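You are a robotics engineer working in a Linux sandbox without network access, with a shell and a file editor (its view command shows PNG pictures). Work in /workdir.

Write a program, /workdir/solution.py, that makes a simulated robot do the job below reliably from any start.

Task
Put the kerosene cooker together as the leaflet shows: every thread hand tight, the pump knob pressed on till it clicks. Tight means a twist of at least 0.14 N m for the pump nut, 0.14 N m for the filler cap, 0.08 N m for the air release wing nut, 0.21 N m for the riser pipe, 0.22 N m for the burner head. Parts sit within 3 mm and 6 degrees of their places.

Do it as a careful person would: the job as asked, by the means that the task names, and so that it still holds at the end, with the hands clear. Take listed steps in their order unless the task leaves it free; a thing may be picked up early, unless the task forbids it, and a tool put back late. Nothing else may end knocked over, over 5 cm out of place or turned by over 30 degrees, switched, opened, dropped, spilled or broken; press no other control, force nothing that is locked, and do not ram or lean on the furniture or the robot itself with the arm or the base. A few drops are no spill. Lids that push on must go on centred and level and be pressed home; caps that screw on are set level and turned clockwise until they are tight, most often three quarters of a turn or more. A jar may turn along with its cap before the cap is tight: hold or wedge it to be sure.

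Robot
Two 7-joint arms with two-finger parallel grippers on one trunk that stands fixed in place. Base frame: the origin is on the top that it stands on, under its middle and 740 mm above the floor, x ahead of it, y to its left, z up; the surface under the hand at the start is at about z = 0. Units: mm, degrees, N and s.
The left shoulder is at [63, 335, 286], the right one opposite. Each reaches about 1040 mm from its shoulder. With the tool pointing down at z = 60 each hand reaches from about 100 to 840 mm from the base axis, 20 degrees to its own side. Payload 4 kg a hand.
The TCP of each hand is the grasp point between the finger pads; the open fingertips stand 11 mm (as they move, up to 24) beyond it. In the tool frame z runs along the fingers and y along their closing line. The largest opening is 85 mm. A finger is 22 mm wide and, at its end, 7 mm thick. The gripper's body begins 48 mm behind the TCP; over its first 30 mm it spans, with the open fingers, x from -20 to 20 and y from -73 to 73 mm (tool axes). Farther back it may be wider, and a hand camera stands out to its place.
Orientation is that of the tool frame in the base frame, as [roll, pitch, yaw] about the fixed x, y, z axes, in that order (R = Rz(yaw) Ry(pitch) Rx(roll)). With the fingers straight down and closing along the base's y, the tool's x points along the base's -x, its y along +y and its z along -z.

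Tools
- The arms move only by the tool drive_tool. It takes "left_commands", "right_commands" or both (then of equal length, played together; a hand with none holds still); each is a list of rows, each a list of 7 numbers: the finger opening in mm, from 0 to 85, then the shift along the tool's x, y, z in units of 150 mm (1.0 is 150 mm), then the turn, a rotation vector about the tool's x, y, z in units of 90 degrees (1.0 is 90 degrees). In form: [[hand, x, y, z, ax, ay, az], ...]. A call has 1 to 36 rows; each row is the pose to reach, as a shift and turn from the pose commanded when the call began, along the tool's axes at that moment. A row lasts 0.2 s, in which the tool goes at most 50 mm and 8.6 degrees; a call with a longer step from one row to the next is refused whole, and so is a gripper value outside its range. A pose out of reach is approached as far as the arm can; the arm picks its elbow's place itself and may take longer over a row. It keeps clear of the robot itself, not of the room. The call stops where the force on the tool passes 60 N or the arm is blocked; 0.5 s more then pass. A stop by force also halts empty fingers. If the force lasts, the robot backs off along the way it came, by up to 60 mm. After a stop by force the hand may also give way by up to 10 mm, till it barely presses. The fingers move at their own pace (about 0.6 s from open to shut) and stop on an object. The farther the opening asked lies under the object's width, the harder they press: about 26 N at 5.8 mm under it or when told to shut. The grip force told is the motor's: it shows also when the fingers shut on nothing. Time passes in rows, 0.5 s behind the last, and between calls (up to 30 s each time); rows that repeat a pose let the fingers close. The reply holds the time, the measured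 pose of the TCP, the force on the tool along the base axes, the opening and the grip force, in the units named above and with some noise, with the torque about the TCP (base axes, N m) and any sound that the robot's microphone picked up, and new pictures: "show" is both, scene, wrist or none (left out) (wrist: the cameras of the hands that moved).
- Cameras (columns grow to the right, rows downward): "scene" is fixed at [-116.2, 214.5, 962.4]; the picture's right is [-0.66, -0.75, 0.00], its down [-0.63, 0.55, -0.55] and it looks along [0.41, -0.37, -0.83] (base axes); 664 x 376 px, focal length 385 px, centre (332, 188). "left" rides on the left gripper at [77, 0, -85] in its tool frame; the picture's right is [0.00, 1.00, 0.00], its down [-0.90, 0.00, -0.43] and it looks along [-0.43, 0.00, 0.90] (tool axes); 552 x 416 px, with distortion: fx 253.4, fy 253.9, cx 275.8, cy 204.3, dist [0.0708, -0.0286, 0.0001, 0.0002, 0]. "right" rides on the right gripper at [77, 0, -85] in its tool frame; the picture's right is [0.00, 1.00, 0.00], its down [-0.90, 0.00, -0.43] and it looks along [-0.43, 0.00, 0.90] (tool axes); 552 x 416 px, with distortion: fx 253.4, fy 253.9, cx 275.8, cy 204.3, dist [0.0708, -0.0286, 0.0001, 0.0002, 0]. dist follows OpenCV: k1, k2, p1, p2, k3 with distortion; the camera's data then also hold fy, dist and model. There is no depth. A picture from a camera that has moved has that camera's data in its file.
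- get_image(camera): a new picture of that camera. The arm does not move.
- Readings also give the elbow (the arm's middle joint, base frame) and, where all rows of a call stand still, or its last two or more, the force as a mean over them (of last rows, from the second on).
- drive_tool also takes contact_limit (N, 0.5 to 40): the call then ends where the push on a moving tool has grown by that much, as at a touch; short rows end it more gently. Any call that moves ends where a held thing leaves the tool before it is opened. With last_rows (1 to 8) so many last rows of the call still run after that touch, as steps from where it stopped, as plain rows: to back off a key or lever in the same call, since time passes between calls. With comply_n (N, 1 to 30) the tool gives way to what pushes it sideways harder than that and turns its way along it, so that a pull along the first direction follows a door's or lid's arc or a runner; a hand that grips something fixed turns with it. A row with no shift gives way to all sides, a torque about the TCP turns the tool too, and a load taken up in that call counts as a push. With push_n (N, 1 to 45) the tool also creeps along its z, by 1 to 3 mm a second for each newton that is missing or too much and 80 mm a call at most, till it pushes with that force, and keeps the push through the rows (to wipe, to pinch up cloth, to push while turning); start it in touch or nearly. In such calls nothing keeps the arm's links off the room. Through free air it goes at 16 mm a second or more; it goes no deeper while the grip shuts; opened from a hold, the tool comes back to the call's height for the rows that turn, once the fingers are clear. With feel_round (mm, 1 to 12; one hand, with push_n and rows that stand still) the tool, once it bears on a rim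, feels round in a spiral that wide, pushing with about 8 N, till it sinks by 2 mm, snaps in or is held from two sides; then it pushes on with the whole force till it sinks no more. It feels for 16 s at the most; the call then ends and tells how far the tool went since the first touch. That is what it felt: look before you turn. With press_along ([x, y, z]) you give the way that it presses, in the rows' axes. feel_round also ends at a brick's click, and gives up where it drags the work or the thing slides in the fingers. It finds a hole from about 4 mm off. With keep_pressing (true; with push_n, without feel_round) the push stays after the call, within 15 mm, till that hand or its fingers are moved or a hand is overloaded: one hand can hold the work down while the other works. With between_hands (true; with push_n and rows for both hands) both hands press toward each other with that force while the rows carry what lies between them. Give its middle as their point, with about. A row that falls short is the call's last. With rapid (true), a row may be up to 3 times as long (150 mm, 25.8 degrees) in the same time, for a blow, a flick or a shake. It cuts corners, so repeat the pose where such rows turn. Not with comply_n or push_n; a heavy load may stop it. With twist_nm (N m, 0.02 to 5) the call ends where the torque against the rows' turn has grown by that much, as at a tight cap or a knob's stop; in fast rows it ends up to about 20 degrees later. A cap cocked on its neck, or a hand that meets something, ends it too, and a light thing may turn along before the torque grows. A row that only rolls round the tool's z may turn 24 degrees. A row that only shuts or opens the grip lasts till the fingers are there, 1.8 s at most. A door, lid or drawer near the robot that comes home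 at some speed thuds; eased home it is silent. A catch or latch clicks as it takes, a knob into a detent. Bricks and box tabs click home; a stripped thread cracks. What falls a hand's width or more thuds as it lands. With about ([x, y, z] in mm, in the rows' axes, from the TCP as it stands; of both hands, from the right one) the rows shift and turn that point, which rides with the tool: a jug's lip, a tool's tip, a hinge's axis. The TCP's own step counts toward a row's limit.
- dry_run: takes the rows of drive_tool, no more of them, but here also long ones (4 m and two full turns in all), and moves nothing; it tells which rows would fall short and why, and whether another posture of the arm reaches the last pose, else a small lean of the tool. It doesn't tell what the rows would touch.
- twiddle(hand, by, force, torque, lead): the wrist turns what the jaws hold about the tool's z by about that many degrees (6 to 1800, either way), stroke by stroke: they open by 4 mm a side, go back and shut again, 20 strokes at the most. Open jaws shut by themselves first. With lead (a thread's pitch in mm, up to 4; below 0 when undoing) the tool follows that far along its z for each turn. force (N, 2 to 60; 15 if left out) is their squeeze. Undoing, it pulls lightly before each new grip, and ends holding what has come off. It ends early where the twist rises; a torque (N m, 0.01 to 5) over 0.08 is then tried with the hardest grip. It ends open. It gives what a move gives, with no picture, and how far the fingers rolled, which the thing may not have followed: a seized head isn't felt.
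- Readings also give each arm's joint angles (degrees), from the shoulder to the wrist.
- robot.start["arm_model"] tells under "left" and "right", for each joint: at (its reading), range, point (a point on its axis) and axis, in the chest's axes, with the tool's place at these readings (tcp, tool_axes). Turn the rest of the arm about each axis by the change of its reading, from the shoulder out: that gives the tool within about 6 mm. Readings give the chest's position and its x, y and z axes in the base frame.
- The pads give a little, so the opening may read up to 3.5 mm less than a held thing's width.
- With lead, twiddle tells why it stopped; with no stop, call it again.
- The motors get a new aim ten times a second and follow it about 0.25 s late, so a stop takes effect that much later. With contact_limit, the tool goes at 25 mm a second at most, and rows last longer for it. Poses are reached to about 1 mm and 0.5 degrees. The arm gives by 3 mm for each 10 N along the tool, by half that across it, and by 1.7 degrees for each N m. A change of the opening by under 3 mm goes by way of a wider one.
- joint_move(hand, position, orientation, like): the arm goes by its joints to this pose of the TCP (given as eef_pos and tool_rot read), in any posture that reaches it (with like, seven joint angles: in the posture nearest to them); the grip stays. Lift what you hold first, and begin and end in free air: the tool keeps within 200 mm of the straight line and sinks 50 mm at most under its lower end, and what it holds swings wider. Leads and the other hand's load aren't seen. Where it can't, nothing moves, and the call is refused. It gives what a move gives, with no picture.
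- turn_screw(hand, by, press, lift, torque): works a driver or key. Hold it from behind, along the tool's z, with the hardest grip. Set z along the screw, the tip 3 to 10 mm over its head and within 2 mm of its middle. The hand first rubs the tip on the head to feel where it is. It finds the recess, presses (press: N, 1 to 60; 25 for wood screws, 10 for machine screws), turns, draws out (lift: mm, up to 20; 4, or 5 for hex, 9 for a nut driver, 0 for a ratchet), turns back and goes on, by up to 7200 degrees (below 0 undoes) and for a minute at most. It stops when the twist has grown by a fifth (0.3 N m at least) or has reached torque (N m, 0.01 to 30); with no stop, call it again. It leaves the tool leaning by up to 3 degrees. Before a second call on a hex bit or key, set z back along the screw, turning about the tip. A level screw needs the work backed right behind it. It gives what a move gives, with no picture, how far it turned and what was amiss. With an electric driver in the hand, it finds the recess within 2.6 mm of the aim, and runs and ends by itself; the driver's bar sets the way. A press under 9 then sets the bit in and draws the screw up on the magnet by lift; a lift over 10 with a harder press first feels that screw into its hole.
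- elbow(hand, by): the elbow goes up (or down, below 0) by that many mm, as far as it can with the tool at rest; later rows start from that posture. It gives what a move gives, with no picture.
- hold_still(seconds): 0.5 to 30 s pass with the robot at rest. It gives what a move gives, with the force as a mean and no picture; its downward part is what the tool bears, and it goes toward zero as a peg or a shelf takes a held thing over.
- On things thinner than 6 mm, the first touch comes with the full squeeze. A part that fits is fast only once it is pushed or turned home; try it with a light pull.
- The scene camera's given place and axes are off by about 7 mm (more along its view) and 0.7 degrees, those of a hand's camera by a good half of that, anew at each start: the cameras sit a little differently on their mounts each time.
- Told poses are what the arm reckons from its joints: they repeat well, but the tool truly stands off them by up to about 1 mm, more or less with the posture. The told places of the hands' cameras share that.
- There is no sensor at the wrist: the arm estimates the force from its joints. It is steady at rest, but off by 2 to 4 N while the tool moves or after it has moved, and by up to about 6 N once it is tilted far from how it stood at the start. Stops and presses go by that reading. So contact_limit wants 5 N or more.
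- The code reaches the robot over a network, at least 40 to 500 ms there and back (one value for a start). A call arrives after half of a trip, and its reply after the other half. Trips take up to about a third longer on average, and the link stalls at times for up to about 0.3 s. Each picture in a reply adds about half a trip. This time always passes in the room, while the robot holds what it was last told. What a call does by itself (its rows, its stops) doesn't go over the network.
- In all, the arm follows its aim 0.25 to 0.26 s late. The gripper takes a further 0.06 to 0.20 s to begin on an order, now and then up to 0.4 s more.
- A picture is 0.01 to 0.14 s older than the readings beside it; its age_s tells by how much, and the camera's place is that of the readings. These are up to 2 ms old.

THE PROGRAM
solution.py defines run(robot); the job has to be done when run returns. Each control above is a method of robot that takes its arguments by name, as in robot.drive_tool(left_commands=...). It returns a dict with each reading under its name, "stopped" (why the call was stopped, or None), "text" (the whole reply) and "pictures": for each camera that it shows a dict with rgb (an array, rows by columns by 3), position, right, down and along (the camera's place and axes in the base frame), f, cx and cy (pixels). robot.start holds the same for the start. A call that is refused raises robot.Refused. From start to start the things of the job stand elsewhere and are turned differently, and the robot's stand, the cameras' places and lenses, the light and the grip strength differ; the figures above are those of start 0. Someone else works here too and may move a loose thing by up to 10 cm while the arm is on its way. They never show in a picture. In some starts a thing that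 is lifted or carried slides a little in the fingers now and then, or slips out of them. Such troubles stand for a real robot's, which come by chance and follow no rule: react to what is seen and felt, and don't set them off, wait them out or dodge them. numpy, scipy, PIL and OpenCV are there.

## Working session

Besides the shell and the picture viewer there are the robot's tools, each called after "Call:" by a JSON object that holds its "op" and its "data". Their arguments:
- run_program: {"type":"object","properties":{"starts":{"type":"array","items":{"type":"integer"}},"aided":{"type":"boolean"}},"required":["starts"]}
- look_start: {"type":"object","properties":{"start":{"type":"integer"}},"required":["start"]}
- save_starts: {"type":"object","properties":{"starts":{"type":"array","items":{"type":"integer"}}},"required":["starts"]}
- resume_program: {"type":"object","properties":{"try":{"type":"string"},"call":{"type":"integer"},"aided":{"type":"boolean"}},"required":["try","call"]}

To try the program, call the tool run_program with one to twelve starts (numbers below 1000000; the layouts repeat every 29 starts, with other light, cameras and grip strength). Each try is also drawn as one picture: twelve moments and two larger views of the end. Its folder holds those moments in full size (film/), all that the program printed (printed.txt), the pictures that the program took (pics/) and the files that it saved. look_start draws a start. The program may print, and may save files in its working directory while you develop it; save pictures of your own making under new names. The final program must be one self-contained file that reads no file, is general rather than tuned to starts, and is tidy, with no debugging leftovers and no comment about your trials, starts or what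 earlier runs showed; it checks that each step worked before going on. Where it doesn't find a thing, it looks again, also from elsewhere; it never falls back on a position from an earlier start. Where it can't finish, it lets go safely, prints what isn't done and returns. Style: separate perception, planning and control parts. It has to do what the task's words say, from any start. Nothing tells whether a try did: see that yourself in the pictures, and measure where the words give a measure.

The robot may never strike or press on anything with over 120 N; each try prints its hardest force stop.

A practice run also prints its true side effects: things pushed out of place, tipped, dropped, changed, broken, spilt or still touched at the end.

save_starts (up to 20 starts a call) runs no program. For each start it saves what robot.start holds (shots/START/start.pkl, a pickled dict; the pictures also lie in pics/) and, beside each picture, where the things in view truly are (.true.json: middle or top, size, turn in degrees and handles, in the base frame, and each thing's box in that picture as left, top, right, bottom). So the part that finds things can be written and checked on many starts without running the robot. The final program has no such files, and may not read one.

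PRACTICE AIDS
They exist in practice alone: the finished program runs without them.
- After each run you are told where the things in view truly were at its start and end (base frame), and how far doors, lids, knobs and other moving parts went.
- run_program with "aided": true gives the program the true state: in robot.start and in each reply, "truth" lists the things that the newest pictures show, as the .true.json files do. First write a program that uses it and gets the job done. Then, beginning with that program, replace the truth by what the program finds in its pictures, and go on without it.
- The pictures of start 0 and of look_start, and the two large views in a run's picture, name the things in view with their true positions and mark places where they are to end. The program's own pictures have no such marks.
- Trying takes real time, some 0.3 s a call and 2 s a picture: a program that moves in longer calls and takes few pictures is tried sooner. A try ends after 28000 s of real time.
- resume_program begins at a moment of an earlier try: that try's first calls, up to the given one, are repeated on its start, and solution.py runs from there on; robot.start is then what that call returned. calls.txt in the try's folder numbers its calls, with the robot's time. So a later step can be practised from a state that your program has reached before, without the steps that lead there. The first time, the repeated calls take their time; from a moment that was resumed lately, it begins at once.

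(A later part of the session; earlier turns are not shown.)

```bash
cd /workdir; ls; ls src; wc -l src/*.py; cat build.sh; cat devcfg.json; ls runs | tail -20; ls STOP 2>/dev/null
```

```text
base1.py
build.sh
c1.py
cam.py
dev.py
devcfg.json
e1.py
e10.py
e2.py
e3.py
e4.py
e5.py
e6.py
e7.py
e8.py
e9.py
f1.py
f2.py
g1.py
g10.py
g11.py
g12.py
g2.py
g3.py
g4.py
g5.py
g6.py
g7.py
g8.py
g9.py
mont.py
old
p1.py
p2.py
p3.py
p4.py
p5.py
p6.py
pics
plib.py
pre.py
runs
shots
solution.py
src
start0
t1.py
t2.py
t3.py
t4.py
t5.py
t6.py
t7.py
t8.py
tab.py
tankdims.py
tmp
trace.py
a_head.py
b_shapes.py
c_hand.py
c_kinds.py
d_view.py
e_calib.py
e_find.py
f_kin.py
g_room.py
i_route.py
j_survey.py
k_grasp.py
l_arm.py
m_bench.py
n_job.py
   114 src/a_head.py
   148 src/b_shapes.py
    42 src/c_hand.py
   158 src/c_kinds.py
   196 src/d_view.py
    27 src/e_calib.py
   336 src/e_find.py
    46 src/f_kin.py
    95 src/g_room.py
   117 src/i_route.py
    37 src/j_survey.py
   180 src/k_grasp.py
   136 src/l_arm.py
   235 src/m_bench.py
   302 src/n_job.py
  2169 total
#!/bin/bash
# usage: build.sh [extra files]
cd /workdir
cat src/a_head.py src/b_shapes.py src/c_hand.py src/c_kinds.py src/d_view.py src/e_calib.py src/e_find.py src/f_kin.py src/g_room.py src/i_route.py src/j_survey.py src/k_grasp.py src/l_arm.py src/m_bench.py src/n_job.py "$@" > solution.py
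python -c "import ast;ast.parse(open('solution.py').read())" && wc -l solution.py
{"all":{"time":850,"attempts":4,"setbacks":6},
 "14":{"steps":[1,4,5,3,0,6],"measure":1},
 "9":{"steps":[0,6,7,8,9,10],"measure":1},
 "4":{"steps":[11,12,13,14,15,1,4,5]},
 "0":{"steps":[0,6,7,8,9,10]},
 "18":{"steps":[3,11,12,13,14,15]},
 "3":{"steps":[2,11,12,13,14,15]}}
012_start14
013_start4
014_start0
014_start18
014_start21
014_start9
015_start0
015_start18
015_start21
015_start9
016_start0
016_start18
016_start2
016_start21
016_start24
016_start3
016_start4
016_start9
017_start14
017_start9
```

```bash
cd /workdir; cat src/a_head.py src/c_kinds.py src/trace.py
```

```text
"""Assemble the kerosene cooker of the leaflet with a two-armed robot."""
import copy
import itertools
import math
from dataclasses import dataclass, field
from functools import cached_property, lru_cache

import cv2
import numpy as np
from scipy import ndimage
from scipy.spatial import ConvexHull, cKDTree
from scipy.spatial.distance import cdist
from scipy.spatial.transform import Rotation

# =============================================================================
# Geometry (mm and degrees; a pose is a 4 x 4 matrix)
# =============================================================================

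X, Y, Z = np.eye(3)


def unit(v):
    v = np.asarray(v, float)
    return v / np.maximum(np.linalg.norm(v, axis=-1, keepdims=True), 1e-9)


def pose_of(position=(0, 0, 0), axes=np.eye(3)):
    pose = np.eye(4)
    pose[:3, :3], pose[:3, 3] = axes, position
    return pose


def shift(x=0.0, y=0.0, z=0.0):
    return pose_of((x, y, z))


def turn(axis, degrees=1.0):
    return pose_of(axes=Rotation.from_rotvec(np.multiply(axis, math.radians(degrees))).as_matrix())


def inverse(pose):
    return pose_of(-pose[:3, :3].T @ pose[:3, 3], pose[:3, :3].T)


def carry(pose, points):
    return np.asarray(points, float) @ pose[:3, :3].T + pose[:3, 3]


def nudge(six):
    """The pose for a shift and a rotation vector."""
    return shift(*six[:3]) @ turn(six[3:])


def rotation_vector(pose):
    return Rotation.from_matrix(pose[:3, :3]).as_rotvec(degrees=True)


def unwrapped(vectors):
    """Rotation vectors, each lengthened by whole turns so that it continues the one before."""
    chain = [np.zeros(3)]
    for vector in vectors:
        chain.append(min((vector + 360 * k * unit(vector) for k in (0, -1, 1)), key=lambda v: np.linalg.norm(v - chain[-1])))
    return np.array(chain[1:])


def angle_between(a, b):
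    return math.degrees(math.acos(np.clip(unit(a) @ unit(b), -1, 1)))


def tilt_of(pose):
    return angle_between(pose[:3, 2], Z)


def heading(v):
    return math.degrees(math.atan2(v[1], v[0]))


def bearing(degrees):
    return np.array([math.cos(math.radians(degrees)), math.sin(math.radians(degrees)), 0.0])


def wrapped(degrees, period=360.0):
    return (degrees + period / 2) % period - period / 2


def flat_distance(a, b):
    return math.hypot(a[0] - b[0], a[1] - b[1])


def pose_gap(a, b, reach):
    """How far apart two poses are, counting a turn by how far it moves points at some distance from their origin."""
    return np.linalg.norm((a - b)[:3, 3]) + reach * math.radians(np.linalg.norm(rotation_vector(inverse(a) @ b)))


def lattice(*axes):
    return np.stack(np.meshgrid(*axes, indexing="ij"), -1).reshape(-1, len(axes))


def span(reach, step):
    return np.arange(-int(reach / step), int(reach / step) + 1) * float(step)


def shifted(pose, offsets):
    poses = np.tile(pose, (len(offsets), 1, 1))
    poses[:, :3, 3] += offsets
    return poses


def beads(corners, spacing=25):
    """Points strung along a chain of straight lines."""
    return np.concatenate([np.linspace(a, b, 2 + int(np.linalg.norm(np.subtract(b, a)) / spacing))
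                           for a, b in itertools.pairwise(corners)])


@dataclass(frozen=True)
class Hold:
    """A stretch of a part that the pads can close on, along the z of `frame` and across its y."""
    low: float
    high: float
    width: float
    floor: float                # the fingers stay above this height of the upright part
    frame: tuple = (0.0, 0.0)   # its bearing and distance from the part's axis
    is_round: bool = True


@dataclass(frozen=True)
class Thread:
    travel: float       # from resting on the thread to seated
    pitch: float
    tight: float        # N m


@dataclass(eq=False)
class Kind:
    """A kind of thing. Its frame has the origin under its middle and z up when it stands as in the cooker."""
    name: str
    solids: list
    colour: tuple               # logarithms of green / red and green / blue against grey, and of brightness against the table
    holds: tuple = ()
    rests: tuple = (0,)         # the tilts at which it can lie still
    period: float = 0.0         # the turn about z after which it looks the same; 0 if it is round
    filling: tuple = ()         # solids that take up room but whose edges can't be foretold

    @cached_property
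    def skin(self):
        size = np.ptp(skin_of(self.solids, 10)[0], axis=0).prod() ** (1 / 3)
        return skin_of(self.solids, np.clip(size / 14, 2.0, 5.0))

    @cached_property
    def points(self):
        rims = [solid.edges(np.array([1.0, 2.0, height]), 3.0)[0] for solid in self.solids for height in (-900, 900)]
        return np.concatenate([self.skin[0], *rims, *(solid.skin(3.0)[0] for solid in self.filling)])

    @cached_property
    def hull(self):
        return self.points[ConvexHull(self.points).vertices]

    @cached_property
    def height(self):
        return self.points[:, 2].max()

    @cached_property
    def middle(self):
        return self.height / 2 * Z

    @cached_property
    def radius(self):
        return np.linalg.norm(self.hull - self.middle, axis=1).max()


@dataclass(eq=False)
class Thing:
    kind: Kind
    pose: np.ndarray
    quality: float = 1.0        # how well the pictures bear it out, from 0 to 1
    edges: int = 0              # how many points of its edges they showed

    @property
    def evidence(self):
        return self.quality * self.edges ** 0.3 * (1 if tilt_of(self.pose) < 1 else 0.92)

    @property
    def points(self):
        return carry(self.pose, self.kind.points)

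    @property
    def middle(self):
        return carry(self.pose, self.kind.middle)

    @property
    def body(self):
        return self.kind.solids, self.pose


BRASS, WOOD, IRON = (-0.27, 0.75, -0.2), (-0.25, 0.28, -0.27), (-0.02, 0.02, -0.6)
PUMP_AT, FILLER_AT, AIR_AT = (54, 0), (-54, 0), (0, -56)
SOCKETS = [tuple(97 * bearing(45 + 90 * k)[:2]) for k in range(4)]

TANK = Kind("tank", [
    post([(70, 10), (80, 14), (84, 20), (85, 28), (85, 50), (83.5, 57), (79, 63), (70, 68), (50, 73), (25, 76), (1, 77)]),
    post([(14.4, 50), (14.4, 103), (10.5, 103), (10.5, 113), (7.6, 113), (7.6, 52)], PUMP_AT),
    post([(15.6, 50), (15.6, 85), (11.6, 85), (11.6, 95), (8.8, 95), (8.8, 52)], FILLER_AT),
    post([(13, 50), (13, 85.4), (4, 85.4), (4, 93.7)]),
    post([(7.5, 50), (7.5, 85.1), (3, 85.1), (3, 92.4)], AIR_AT),
    *(post([(9.5, 0), (9.5, 75), (7.6, 75), (6, 73), (6, 20)], at) for at in SOCKETS)], BRASS, period=360)
BOARD = Kind("parts board", [Plate(rectangle(-150, 150, 0, 8), -135, 135)], WOOD, period=180)
STAND = Kind("washer's stand", [Plate(rectangle(-15, 15, 0, 8), -6, 6)], WOOD, period=180)
RACK = Kind("rod holder", [Plate(rectangle(-130, 130, 0, 40), -28, 28)], WOOD, period=180)
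RACK_HOLES = [(52.0 * k, 0.0, 6.0) for k in range(-2, 3)]

WASHER = Kind("fibre washer", [Lathe(rectangle(5.5, 12.1, 0, 3))], (-0.56, 0.31, -0.28), (Hold(0, 3, 24.2, -2),))
PLUNGER = Kind("pump plunger", [post([(7.3, 0), (7.3, 10), (3, 10), (3, 78), (1.8, 80)])], (-0.03, 0.05, -0.2),
               (Hold(60, 78, 6, 58),), (93,))
WING_NUT = Kind("air release wing nut", [post([(6.5, 0), (6.5, 13)]), Plate(rectangle(-12.6, 12.6, 13, 28), -2, 2)], BRASS,
                (Hold(14, 28, 4, 14, is_round=False),), (0, 100), 180)
FILLER_CAP = Kind("filler cap", [Lathe([(0, 10), (12, 10), (12, 0), (17.3, 0), (17.3, 14), (14.1, 17), (0, 17)])],
                  (-1.0, 0.1, -0.7), (Hold(0, 14, 34.6, 4),), (0, 90, 180))
PUMP_NUT = Kind("pump nut", [Lathe([(3.1, 10), (11, 10), (11, 0), (15.9, 0), (15.9, 15), (3.1, 15)])], BRASS,
                (Hold(0, 15, 31.8, 3),), (0, 90, 180))
KNOB = Kind("pump knob", [post([(4, 8), (4, 0), (7.6, 0), (7.6, 8.7), (13, 12.3), (13, 20.3), (9.1, 25)])], (-0.02, 0.02, -0.76),
            (Hold(12.3, 20.3, 26, 9),), (0, 68, 90, 180))
RISER = Kind("riser pipe", [post([(13.6, 0), (13.6, 14), (6.7, 14), (6.7, 46.8), (10.4, 46.8), (10.4, 50), (4.4, 50), (4.4, 63)])],
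             BRASS, (Hold(0, 14, 27.2, 3),), (0, 94))
DISH = Kind("priming dish", [Lathe([(5.4, 0), (26, 0), (26, 13), (24.6, 13), (24.6, 2), (5.4, 2)])], (-0.54, 0.39, -0.4),
            (Hold(0, 13, 52, 2),), (0, 180))
HEAD = Kind("burner head", [post([(11.3, 0), (11.3, 16), (7, 19)]),
                            post([(25, 36), (25, 46), (22.5, 46), (22.5, 40), (9.3, 40), (9.3, 52)])],
            (-0.2, 0.32, -0.4), (Hold(36, 46, 50, 32),), (0, 71, 162), filling=(post([(10, 18), (17, 25), (17, 36)]),))
INNER_CAP = Kind("inner burner cap", [Lathe([(0, 18), (9.7, 18), (9.7, 0), (13.5, 0), (13.5, 18.4), (8, 20.3), (0, 21)])],
                 (0.04, 0.0, -0.13), (Hold(0, 18.4, 27, 9),), (0, 90, 180))
OUTER_CAP = Kind("outer burner cap", [Lathe([(0, 25), (18, 25), (18, 0), (21, 0), (21, 26), (12, 28.3), (0, 29)])], IRON,
                 (Hold(0, 26, 42, 12),), (0, 90, 180))
LEG = Kind("cooker leg", [post([(6, 0), (6, 185), (3.5, 185), (3.5, 193), (1, 199)])], (0.22, -0.25, -0.7),
           (Hold(155, 182, 12, 155),), (90,))
PAN_SUPPORT = Kind("pan support", [
    Lathe(rectangle(88, 105, 0, 3)), *(Lathe(rectangle(4, 11, 0, 4), at) for at in SOCKETS),
    *(Plate([(88, 3), (105, 3), (105, 22), (44, 22), (44, 12)], -2, 2, turn(Z, 90 * k)) for k in range(4))], IRON,
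    tuple(Hold(9, 22, 4, 8, (0, x), False) for x in (-56, 56)), period=90)
SMALL_PARTS = (WASHER, WING_NUT, FILLER_CAP, PUMP_NUT, KNOB, RISER, DISH, HEAD, INNER_CAP, OUTER_CAP)


@dataclass(frozen=True)
class Step:
    """A step of the leaflet; heights are those of the part's foot over the table."""
    kind: Kind
    at: tuple
    entry: float        # clear above what it goes onto
    seat: float         # home
    thread: Thread = None

    @property
    def place(self):
        return shift(*self.at, self.seat)

    @property
    def needs_force(self):
        return self.thread is not None or self.kind is KNOB

    @property
    def give(self):
        """How far above its seat the part may come to rest when it is merely lowered."""
        return self.thread.travel + 2 if self.thread else 8.5 if self.kind is KNOB else 4


STEPS = (Step(WASHER, (0, 0), 94, 86), Step(PLUNGER, PUMP_AT, 113, 78),
         Step(WING_NUT, AIR_AT, 93, 86, Thread(6.0, 1.0, 0.08)), Step(FILLER_CAP, FILLER_AT, 95, 86, Thread(4.5, 1.5, 0.14)),
         Step(PUMP_NUT, PUMP_AT, 158, 104, Thread(4.5, 1.5, 0.14)), Step(KNOB, PUMP_AT, 158, 149),
         Step(RISER, (0, 0), 94, 89, Thread(4.5, 1.5, 0.21)), Step(DISH, (0, 0), 152, 139),
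         Step(HEAD, (0, 0), 152, 141, Thread(5.0, 1.5, 0.22)), Step(INNER_CAP, (0, 0), 193, 181), Step(OUTER_CAP, (0, 0), 202, 181),
         *(Step(LEG, at, 75, 30) for at in SOCKETS), Step(PAN_SUPPORT, (0, 0), 229, 216))

cat: src/trace.py: No such file or directory
```

```bash
cd /workdir; cat trace.py; cat src/l_arm.py
```

```text
# ---- dev tracing (not part of the final program) ----
import pickle as _pk, time as _time, traceback as _tb, io as _io, os as _os, resource as _res
_G = globals(); _LOG = open('log.txt', 'w'); _S = dict(t=0.0, calls=0, truth=None, kind=None, views=0); _REC = open('rec.pkl', 'wb')
np.set_printoptions(precision=1, suppress=True, linewidth=220)
def _log(*a): print('%6.1f #%d' % (_S['t'], _S['calls']), *a, file=_LOG, flush=True)
class _P(_pk.Pickler):
    def persistent_id(s, o):
        if isinstance(o, Kind): return ('kind', o.name)
        if isinstance(o, type) and _G.get(o.__name__) is o and o.__module__ == __name__: return ('class', o.__name__)
        if isinstance(o, View) and hasattr(o, 'no'): return ('view', o.no, o.lens.mount.tolist(), None if o.lens.table is None else o.lens.table.tolist())
        if o is _S.get('robot'): return ('robot',)
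def _rec(*o): _P(_REC).dump(o); _REC.flush()
def _th(t): return 'None' if t is None else f'{t.kind.name[-9:]} q{t.quality:.2f} n{t.edges} {t.middle} t{tilt_of(t.pose):.1f}'
def _true(name=None):
    return [(t['centre'], t['tilt']) + ((t['yaw'],) if 'tank' in t['name'] else ()) for t in _S['truth'] or [] if t['name'] == (name or _S['kind'])] if _S['truth'] else ''
def _wrap(owner, name, after=None, before=None):
    f = owner[name] if isinstance(owner, dict) else getattr(owner, name)
    def g(*a, **k):
        if before: before(*a, **k)
        t0 = _time.process_time(); r = f(*a, **k); _S['cpu'] = _time.process_time() - t0
        if after: after(r, *a, **k)
        return r
    owner.__setitem__(name, g) if isinstance(owner, dict) else setattr(owner, name, g)
def _noted(r, arm, reply):
    _S['t'] = reply['time_s']
    if reply.get('truth'): _S['truth'] = reply['truth']
    if reply.get('heard'): _log('HEARD', reply['heard'])
    if reply.get('stopped') and 'as much as was asked' not in reply['stopped'] and 'torque grew' not in reply['stopped']: _log('STOPPED', arm.side, reply['stopped'][:140], arm.pose[:3, 3], reply[arm.side + '_ft_force'])
    if arm.fell_short and _S.get('control') != 'elbow': _log('SHORT', [v for k, v in reply.items() if 'out of reach' in k], arm.joints)
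    arm.force = reply[arm.side + '_ft_force']; _S['tw'] = _S.get('tw', [0])[-3:] + [arm.twist]
_wrap(Arm, 'note', _noted)
class _Abort(BaseException): pass
def _count(arm, control, **k):
    if _S['t'] > _CFG.get('time', 2200) or _os.path.exists('/workdir/STOP') or _S.get('setbacks', 0) > _CFG.get('setbacks', 12): raise _Abort()
    _S['calls'] += 1; _S['control'] = control
_wrap(Arm, 'call', before=_count)
def _looked(v, arm):
    v.no = _S['views']; _S['views'] += 1; p = arm.reply['pictures'][arm.side]
    _rec('view', v.no, arm.side, {**p, 'rgb': cv2.imencode('.png', np.asarray(p['rgb']))[1].tobytes()}, v.tool, v.width, arm.reply.get('truth'), _S['t'])
_wrap(Arm, 'look', _looked)
_init = Setback.__init__
def _sb(s, m, spot=None): _init(s, m, spot); _S['setbacks'] = _S.get('setbacks', 0) + (not any(f.name == 'view_from' for f in _tb.extract_stack())); _log('SETBACK', m, spot, '<'.join(f.name for f in _tb.extract_stack()[-2::-1] if f.name != 'g').split('<carry_out')[0][:50])
Setback.__init__ = _sb
_wrap(Arm, 'follow', lambda r, arm, route: _log('  went', arm.side, arm.aim[:3, 3], len(route.postures), 'tres', route.trespass, arm.joints.round()))
_wrap(Arm, 'probe', lambda r, arm, pose, force, **k: _log('  probe', force, r, 'left %.1f' % pose_gap(arm.pose, pose, 0), 'part', (arm.pose @ arm.load.held)[:3, 3] if arm.load else '', arm.force))
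_wrap(Arm, 'feel_round', lambda r, arm: _log('  felt', arm.pose[:3, 3], arm.reply['text'][-200:].replace('\n', ' ') if 0 else {k: v for k, v in arm.reply.items() if not k.startswith(('left_', 'right_', 'chest', 'text', 'pictures', 'truth', 'time'))}))
def _recorded(name, show):
    def after(r, *a, **k): _log(' ', name, 'v%d' % (_S['views'] - 1), show(r, *a), '%.1fs' % _S['cpu'])
    _wrap(_G, name, after, lambda *a, **k: _rec('call', name, a, k))
_recorded('find_again', lambda r, views, thing, *a: f'{_th(r)} moved {r.middle - thing.middle if r else 0} {_true()}')
_recorded('find_in_hand', lambda r, view, kind, held, *a: f'q{r.quality:.2f} n{r.edges} d{(r.pose - held)[:3, 3]} r{rotation_vector(r.pose @ inverse(held))} at {carry(view.tool @ r.pose, kind.middle)} {_true()}')
_recorded('find_cooker', lambda r, view, tank, *a: f'q{r.quality:.2f} n{r.edges} d{(r.pose - tank)[:3, 3]} at {r.pose[:3, 3]} {heading(r.pose[:3, 0]):.1f} {_true("cooker tank")}')
_recorded('find_on_cooker', lambda r, view, kind, seat, *a: f'{_th(r)} d{(r.pose - seat)[:3, 3]} {_true()}')
_wrap(_G, 'find_large', lambda r, *a: _log('  large', _th(r), '%.1fs' % _S['cpu']))
_wrap(_G, 'find_lying_rod', lambda r, *a: _log('  lying', _th(r), '%.1fs' % _S['cpu']))
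_wrap(_G, 'find_rods', lambda r, *a: _log('  rods', [_th(t) for t in r]))
_wrap(_G, 'find_small', lambda r, *a: _log('  small %.1fs' % _S['cpu'], *('\n      ' + _th(t) for t in r)))
_wrap(Planner, 'choose', lambda p, pl, *a: _log('  plan', p and ('LR'[pl.linkages.index(p.linkage)], round(p.cost, 1), 'lean %.0f' % tilt_of(p.grip.pose @ turn(X, 180)), None if p.spot is None else (p.spot[:3, 3], round(tilt_of(p.spot)))), '%.1fs' % _S['cpu']))
_wrap(Job, 'lift', lambda r, job, arm, *a: _log('  lifted', arm.width, arm.squeeze, arm.load.held[:3, 3]))
_wrap(Screwing, 'stroke', lambda r, s, *a: _log('  stroke %.0f/%.0f' % (s.turned, s.needed), 'RESISTED' if r else '', 'twist %.2f' % (_S['tw'][-2] - _S['tw'][-1]), s.arm.pose[:3, 3], s.arm.joints[[2, 6]]))
_wrap(Bench, 'search', before=lambda b, kind, spot=None: _log('SEARCH', kind.name, spot))
def _step(job, step):
    _S['kind'] = step.kind.name; _log('==', step.kind.name, 'cpu %.0f' % _time.process_time(), 'mem %d' % (_res.getrusage(_res.RUSAGE_SELF).ru_maxrss // 1024), _time.strftime('%H:%M:%S'))
    b = _io.BytesIO(); keep = [(a.reply, a.sounds) for a in job.bench.arms]
    for a in job.bench.arms: a.reply = None
    _P(b).dump(job); _rec('state', STEPS.index(step), _S['calls'], b.getvalue())
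    for a, (r, s) in zip(job.bench.arms, keep): a.reply = r
_wrap(Job, 'carry_out', before=_step)
import json as _js
_ALL = _js.load(open('/workdir/devcfg.json')); _CFG = {**_ALL.get('all', {}), **_ALL.get(_os.getcwd().split('start')[-1], {})}
ATTEMPTS = _CFG.get('attempts', ATTEMPTS)
def _yaw(arm):
    arm.drive([arm.aim], show='wrist'); return [(t['name'][-5:], t['yaw'], t['foot_top_z']) for t in _S['truth'] or [] if t['name'] in (_S['kind'], 'cooker tank', 'riser pipe')]
def _measure(r, s):
    if not _CFG.get('measure') or not s.hold.is_round or abs(s.grip[2, 2]) < 0.999: return
    arm = s.arm; s.take_hold(s.first); arm.load = None; arm.grip(s.hold.width + 7); _log('  MEASURE', _yaw(arm), heading(arm.pose[:3, 0]))
    for tq in (s.step.thread.tight, s.step.thread.tight + 0.1):
        rep = arm.call('twiddle', hand=arm.side, by=20, torque=tq, lead=1.5); arm.aim, arm.opening = arm.pose, arm.width
        _log('  MEASURE', tq, rep['stopped'], rep.get('fingers rolled'), rep.get('strokes'), 'hd %.0f' % heading(arm.pose[:3, 0]), arm.width, _yaw(arm))
_wrap(Screwing, 'tighten', _measure)
class _U(_pk.Unpickler):
    def persistent_load(s, p):
        return {'kind': lambda: next(k for k in _G.values() if isinstance(k, Kind) and k.name == p[1]), 'class': lambda: _G[p[1]], 'robot': lambda: _S['robot'], 'view': lambda: _view(*p[1:])}[p[0]]()
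    def find_class(s, m, n): return _G[n] if n in _G and isinstance(_G[n], type) and _G[n].__module__ == __name__ else super().find_class(m, n)
def _view(no, mount, table):
    _, _, side, p, tool, width, *_ = _S['old'][no]; lens = Lens(np.array(mount)); lens.table = None if table is None else np.float32(table)
    v = View({**p, 'rgb': cv2.imdecode(np.frombuffer(p['rgb'], np.uint8), 1)}, lens, tool, width).mask_fingers(); v.no = no; return v
def _resumed(robot, folder, index):
    f = open(f'/workdir/runs/{folder}/rec.pkl', 'rb'); _S['old'] = {}
    while True:
        r = _U(f).load()
        if r[0] == 'view': _S['old'][r[1]] = r; _rec(*r); _S['views'] = r[1] + 1
        if r[0] == 'state' and r[1] == index: break
    job = _U(_io.BytesIO(r[3])).load(); _S['calls'] = r[2]; del _S['old']
    for a in job.bench.arms: a.note(robot.start)
    return job
def _dev(robot):
    if 'resume' in _CFG: job = _resumed(robot, _CFG['resume'], _CFG['steps'][0])
    else: job = Job(robot); job.bench.survey()
    for k in _CFG['steps']:
        try: job.carry_out(STEPS[k]); _log('DONE', STEPS[k].kind.name)
        except Impasse as e: _log('IMPASSE', e)
    job.stand_clear()
_run = run
def run(robot):
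    _S['robot'] = robot; _log('pid', _os.getpid(), _os.getcwd(), _time.strftime('%H:%M:%S'))
    try: (_dev if 'steps' in _CFG else _run)(robot)
    except _Abort: _log('ABORT'); print('watchdog')
    except BaseException: _log(_tb.format_exc()); raise
    finally: _log('END cpu %.0f' % _time.process_time(), _time.strftime('%H:%M:%S'))


# =============================================================================
# Control: the arms
# =============================================================================

class Setback(Exception):
    """Something didn't work out as planned; `spot` tells where a part was lost, if one was."""

    def __init__(self, message, spot=None):
        super().__init__(message)
        self.spot = spot


class Impasse(Exception):
    """The job can't be finished."""


@dataclass
class Load:
    """A part in a hand."""
    kind: Kind
    grip: Grip          # as it was planned
    held: np.ndarray    # its pose in the tool's frame, as it was last seen
    origin: np.ndarray  # where it was taken from


class Arm:
    """One arm with its hand and camera; `aim` is the pose that the tool was last told to take."""

    def __init__(self, robot, side):
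        self.robot, self.side, self.load, self.sounds = robot, side, None, []
        self.linkage = Linkage(robot.start["arm_model"][side], np.array(robot.start["chest position"]))
        self.note(robot.start)
        self.aim, self.opening = self.pose, min(85.0, self.width)
        self.told_mount = inverse(self.pose) @ camera_pose(robot.start["pictures"][side])
        self.lens = Lens(self.told_mount)

    def note(self, reply):
        read = {key[len(self.side) + 1:]: value for key, value in reply.items() if key.startswith(self.side)}
        self.pose = pose_of(read["eef_pos"], Rotation.from_euler("xyz", read["tool_rot"], degrees=True).as_matrix())
        self.joints, self.width, self.squeeze = np.array(read["joint angles"]), read["width"], read["gripper_force"]
        self.twist = read["wrist_torque"][2]
        self.fell_short = any("out of reach" in key for key in read)
        self.sounds.append(str(reply.get("heard", "")))

    def call(self, control, **arguments):
        try:
            reply = getattr(self.robot, control)(**arguments)
        except self.robot.Refused as refusal:
            raise Setback(f"the {self.side} arm refused a move ({refusal})") from None
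        self.note(reply)
        if self.load and not self.holds(self.load.grip.hold):
            self.aim, self.load = self.pose, None
            raise Setback("it slipped out of the fingers", self.pose[:3, 3])
        return reply

    def holds(self, hold):
        return self.width > hold.width - min(3.5, 0.45 * hold.width)

    @property
    def outline(self):
        return skeleton(self.linkage, self.joints)[0]

    @property
    def cargo(self):
        """Points of the part in the hand, in the tool's frame."""
        if not self.load:
            return np.zeros((0, 3))
        return carry(self.load.held, self.load.kind.points[::1 + len(self.load.kind.points) // 200])

    def drive(self, poses, opening=None, **options):
        """Lead the tool through the poses, a row each, and then set the fingers; tell whether it was stopped."""
        rows = [(self.opening, pose) for pose in poses]
        if opening is not None:
            rows.append((float(np.clip(opening, 0, 85)), poses[-1] if poses else self.aim))
        for first in range(0, len(rows), 36):
            openings, goals = zip(*rows[first:first + 36])
            steps = [inverse(self.aim) @ goal for goal in goals]
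            commands = np.c_[openings, [step[:3, 3] / 150 for step in steps], unwrapped(map(rotation_vector, steps)) / 90]
            self.reply = self.call("drive_tool", **{self.side + "_commands": commands.round(6).tolist()}, **options)
            stopped = self.reply["stopped"]
            if stopped or "push_n" in options:
                self.aim = nearest_on_way([self.aim, *goals], self.pose) if "row's line" in str(stopped) else self.pose
                return True
            self.aim, self.opening = goals[-1], openings[-1]
            if self.fell_short and np.linalg.norm((self.pose - self.aim)[:3, 3]) > 3:
                self.aim = self.pose
                raise Setback(f"the {self.side} arm fell short of its aim")
        return False

    def glide(self, pose, pace=35):
        """Go to a pose along a straight line, at most `pace` millimetres a row."""
        if self.drive(straight_line(self.aim, pose, pace)):
            raise Setback(f"the {self.side} hand met something")

    def probe(self, pose, force, pace=2):
        """Go slowly toward a pose until the hand meets a force; tell whether it did."""
        return self.drive(straight_line(self.aim, pose, pace), contact_limit=force)

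    def feel_round(self):
        """Rub a held part in a spiral on what it bears on, until it sinks in."""
        self.drive([self.aim] * 2, push_n=8, feel_round=4, press_along=(-self.aim[2, :3]).tolist())

    def swing(self, goal):
        """Go to a posture by the joints."""
        angles = Rotation.from_matrix(goal.pose[:3, :3]).as_euler("xyz", degrees=True)
        stopped = self.call("joint_move", hand=self.side, position=goal.pose[:3, 3].tolist(),
                            orientation=angles.tolist(), like=goal.joints.tolist())["stopped"]
        self.aim = self.pose if stopped else goal.pose
        if stopped:
            raise Setback(f"the {self.side} arm was stopped on its way")

    def follow(self, route):
        for goal in route.postures:
            change = np.abs(goal.joints - self.joints)
            plumb = flat_distance(goal.pose[:3, 3], self.aim[:3, 3]) < 10 and np.abs(goal.pose - self.aim)[:3, :3].max() < 0.1
            if plumb or change[:6].max() < 15 and change[6] < 40:
                self.glide(goal.pose)
            else:
                self.swing(goal)

    def grip(self, opening):
        self.drive([], opening)

    def lift_elbow(self):
        """Rolling the hand to and fro lets the elbow sag sideways."""
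        if abs(self.joints[2]) > 30:
            self.call("elbow", hand=self.side, by=120)

    def look(self):
        """Take a picture, in free air."""
        self.drive([self.aim], show="wrist")
        picture = self.reply["pictures"][self.side]
        self.aim = pose_of(self.pose[:3, 3], camera_pose(picture)[:3, :3] @ self.told_mount[:3, :3].T)
        return View(picture, self.lens, self.aim, self.width)
```

```bash
cd /workdir; cat src/m_bench.py
```

```text
# =============================================================================
# Control: getting about, and keeping track of where things are
# =============================================================================

class Bench:
    """Both arms in their room."""

    AHEAD = np.array([400.0, 0.0, 0.0])     # where the search for the work begins

    def __init__(self, robot):
        self.arms = [Arm(robot, side) for side in ("left", "right")]
        self.room = Room([arm.linkage.foot for arm in self.arms])
        self.cameras, self.tank, self.fitted, self.mirages = [], None, {}, []

    def arm_of(self, linkage):
        return next(arm for arm in self.arms if arm.linkage is linkage)

    def partner(self, arm):
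        return next(other for other in self.arms if other is not arm)

    def route(self, arm, goal):
        return plan_route(self.room, arm.linkage, Posture(arm.joints, arm.aim), goal, arm.opening, arm.cargo, self.partner(arm).outline)

    def park(self, arm, busy):
        """Move an arm aside if that brings it clearly farther from some points."""
        def crowding(joints):
            return np.sum(np.maximum(0, 1 - cdist(skeleton(arm.linkage, joints)[0][14:], busy).min(1) / 330) ** 2)

        outward, now = np.sign(arm.linkage.foot[1]), crowding(arm.joints)
        poses = [hand_down(arm.linkage.foot + out * bearing(outward * side) + CRUISE * Z, outward * side)
                 for out in (300, 420) for side in range(-45, 106, 15)]
        goals = [goal for goal in (posture(arm.linkage, pose) for pose in poses) if goal and self.is_free(arm, goal)
                 and crowding(goal.joints) < 0.7 * now - 0.1]
        for goal in sorted(goals, key=lambda goal: crowding(goal.joints) + abs(goal.joints[0] - arm.joints[0]) / 300)[:6]:
            route = self.route(arm, goal)
            if not route.blocked and route.trespass < 10:
                return arm.follow(route)

    def travel(self, arm, pose, daring=True):
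        """Bring a tool to a pose, with the other arm out of the way; only a daring move may graze what no picture showed."""
        goal = posture(arm.linkage, pose)
        if goal is None:
            raise Setback(f"the {arm.side} arm can't reach the place")
        way = np.linspace(arm.joints, goal.joints, 5)
        self.park(self.partner(arm), np.concatenate([skeleton(arm.linkage, joints)[0][14:] for joints in way]))
        route = self.route(arm, goal)
        if route.blocked or route.trespass > 10 and not daring:
            raise Setback(f"the {arm.side} arm has no free way")
        arm.follow(route)

    def is_free(self, arm, goal):
        """Whether a posture is known to be clear of everything but the other arm, which can make way."""
        column = beads([self.partner(arm).linkage.foot, self.partner(arm).linkage.foot + 600 * Z])
        return (self.room.trespass(carry(goal.pose, hand_points(85.0)) - 10 * Z) == 0 and self.room.clearance(goal.pose, 85.0) > 15
                and robot_gap(arm.linkage, goal.joints, 85.0, column) > 10)

    def look(self, arm):
        view = arm.look().mask_fingers()
        self.room.carve(view)
        self.room.refresh()
        return view

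    def view_from(self, arm, pose):
        """A picture from a pose, or None if the hand can't get there safely."""
        goal = posture(arm.linkage, pose)
        if goal is None or not self.is_free(arm, goal):
            return None
        try:
            self.travel(arm, pose, daring=False)
            if arm.opening < 85:
                arm.grip(85)
            return self.look(arm)
        except Setback:
            return None

    def explore(self, coverage, middle, radius, count, thorough=False):
        """Take up to so many pictures of the table around a point, each from where it adds most."""
        views = []
        for _ in range(count):
            for linkage, pose in coverage.ranked(middle, radius, thorough):
                view = self.view_from(self.arm_of(linkage), pose)
                if view:
                    coverage.add(view, linkage)
                    views.append(view)
                    break
            else:
                break
        return views

    def first_views(self, arm):
        """Look around on the spot, and learn from the pictures how the camera sits and how it sees the table."""
        roll, views = turn(Z, -60 * np.sign(arm.joints[6] * arm.linkage.signs[6])), []
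        for opening in (85, 45, 12):
            arm.drive(straight_line(arm.aim, arm.aim @ roll, 1) if views else [], opening)
            views.append(arm.look())
        calibrate_on_pads(views)
        arm.lens.learn_table([view.mask_fingers() for view in views])
        for view in views:
            self.room.carve(view)
        self.room.refresh()
        self.cameras.append((arm.linkage, views[0]))
        return views

    def tank_views(self, arm):
        """Look at the tank from all around, and correct the camera's mount by it."""
        out = (self.tank.middle - arm.linkage.foot) * [1, 1, 0]
        stand = arm.linkage.foot + unit(out) * np.clip(np.linalg.norm(out), 260, 640) + 175 * Z
        if flat_distance(stand, self.tank.middle) > 130:
            return []
        rolls = sorted((-120, 0, 120), key=lambda roll: roll * arm.joints[6] * arm.linkage.signs[6])
        views = list(filter(None, (self.view_from(arm, hand_down(stand, heading(out) + roll)) for roll in rolls)))
        if len(views) > 1:
            self.tank.pose = calibrate_on_tank(views, self.tank.pose, self.room.apart_from(self.tank))
        return views

    def survey(self):
        """Find the tank and everything that belongs to it."""
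        views = [view for arm in self.arms for view in self.first_views(arm)]
        coverage = Coverage(self.room, self.cameras, views)
        for radius in (450, 600, 800):
            views += self.explore(coverage, self.AHEAD, radius, 5)
            self.tank = find_large(views, Chart(views, self.AHEAD, radius + 150, 5.0), TANK, [])
            if self.tank and self.tank.quality > LIKELY:
                break
        else:
            raise Impasse("the tank is nowhere to be seen")
        self.room.add(self.tank)
        views += self.explore(coverage, self.tank.middle, 600, 12)
        self.list_large(views, (BOARD, RACK, PAN_SUPPORT), self.tank.middle, 750)
        for arm in self.arms:
            views += self.tank_views(arm)
        self.list_large(views, (BOARD, RACK, PAN_SUPPORT), self.tank.middle, 750)
        self.list_small(views, SMALL_PARTS, self.tank.middle, 630)

    def loose(self, *kinds):
        return [thing for thing in self.room.things if thing.kind in kinds and thing not in self.fitted]

    def list_large(self, views, kinds, middle, radius):
        """Find some large things anew around a point, and the rods with their holder."""
        chart = Chart(views, middle, radius, 5.0)
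        for kind in kinds:
            stale = self.loose(kind) + [rod for rod in self.loose(LEG, PLUNGER) if kind is RACK and tilt_of(rod.pose) < 30]
            scenery = [thing for thing in self.room.things if thing not in stale]
            found = find_large(views, chart, kind, scenery)
            if found and found.quality > DOUBTFUL:
                self.room.remove(*stale)
                self.room.add(found, *(find_rods(views, found, scenery + [found]) if kind is RACK else ()))

    def list_small(self, views, kinds, middle, radius):
        """Find some small parts anew around a point."""
        def is_open(spot):
            return open_ground(spot) and all(flat_distance(spot, mirage.middle) > 25 for mirage in self.mirages if mirage.kind in kinds)

        self.room.remove(*self.loose(*kinds))
        open_ground = self.room.open_ground()
        for thing in find_small(views, Chart(views, middle, radius), kinds, self.room.things, is_open):
            self.room.add(thing, *stand_under(thing, self.room.things))

    def likeliest_loose(self, kind):
        return max(self.loose(kind), key=lambda thing: thing.quality, default=None)

    def locate(self, kind):
        """The likeliest loose part of a kind; it is searched for if none is known."""
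        thing = self.likeliest_loose(kind)
        if thing and kind in SMALL_PARTS and thing.quality < LIKELY:
            thing = self.scrutinise(thing)
        return thing or self.search(kind)

    def search(self, kind, spot=None):
        """Look for a part around the spot where it was lost, if there is one, and then all over the table."""
        coverage, views = Coverage(self.room, self.cameras, []), []
        nearby = [] if spot is None else [(spot, 140, 2, SURE), (spot, 140, 2, LIKELY), (spot, 300, 5, LIKELY)]
        for middle, radius, count, least in nearby + [(self.tank.middle, 650, 14, DOUBTFUL)] + [(self.tank.middle, 650, 0, DOUBTFUL)] * 3:
            views += self.explore(coverage, middle, radius, count, thorough=True)
            found = self.recognise(views, kind, middle, radius) if views else None
            if found and least < found.quality < SURE and kind in SMALL_PARTS:
                found = self.scrutinise(found)
            if found and found.quality > least:
                return found
        raise Impasse(f"the {kind.name} is nowhere to be seen")

    def recognise(self, views, kind, spot, radius):
        """Bring what is known of a kind of part up to date from pictures around a spot; tell the likeliest."""
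        if kind is PAN_SUPPORT:
            self.list_large(views, [kind], spot, radius + kind.radius)
        elif kind in SMALL_PARTS:
            self.list_small(views, [kind], spot, radius)
        else:
            self.list_large(views, [RACK], spot, radius + RACK.radius)
            lying = find_lying_rod(views, Chart(views, spot, radius + kind.radius), kind, self.room.things)
            if lying and lying.quality > LIKELY:
                self.room.remove(*(rod for rod in self.loose(kind) if overlap(rod, lying) and tilt_of(rod.pose) > 30))
                self.room.add(lying)
                return lying
        return self.likeliest_loose(kind)

    def scrutinise(self, thing):
        """Take a near look at a doubtful part from wherever is safe; tell it if it proves real."""
        stands = ((arm, hand_down(thing.middle - back * bearing(side) + height * Z, side))
                  for height, back in ((130, 0), (210, -40)) for arm in sorted(self.arms, key=lambda arm: flat_distance(arm.linkage.foot, thing.middle))
                  for side in heading(thing.middle - arm.linkage.foot) + np.array([0, 80, -80, 160]))
        view = next(filter(None, (self.view_from(*stand) for stand in stands)), None)
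        seen = view and find_again([view], thing, self.room.apart_from(thing))
        self.room.remove(thing)
        if seen and seen.quality > LIKELY:
            self.room.add(seen)
            return seen
        self.mirages.append(thing)
        return None

    def confirm(self, thing, views):
        """The part as near pictures show it."""
        seen = find_again(views, thing, self.room.apart_from(thing))
        self.room.remove(thing)
        if not seen or seen.quality < LIKELY - 0.1 * (thing.quality > SURE and np.linalg.norm(seen.middle - thing.middle) < 4):
            raise Setback("it isn't where it was seen", thing.middle)
        self.room.add(seen)
        return seen

    def count_as_fitted(self, thing):
        self.fitted[thing] = inverse(self.tank.pose) @ thing.pose
        self.room.remove(thing)
        self.room.add(thing)

    def sight_cooker(self, view, in_front):
        """Bring the pose of the tank and of all that is on it up to date."""
        found = find_cooker(view, self.tank.pose, [(thing.kind, place) for thing, place in self.fitted.items()], in_front)
        if found.quality < DOUBTFUL:
            raise Setback("the cooker can't be made out")
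        self.tank.pose = found.pose
        for thing, place in self.fitted.items():
            thing.pose = found.pose @ place
        self.room.refresh()
```

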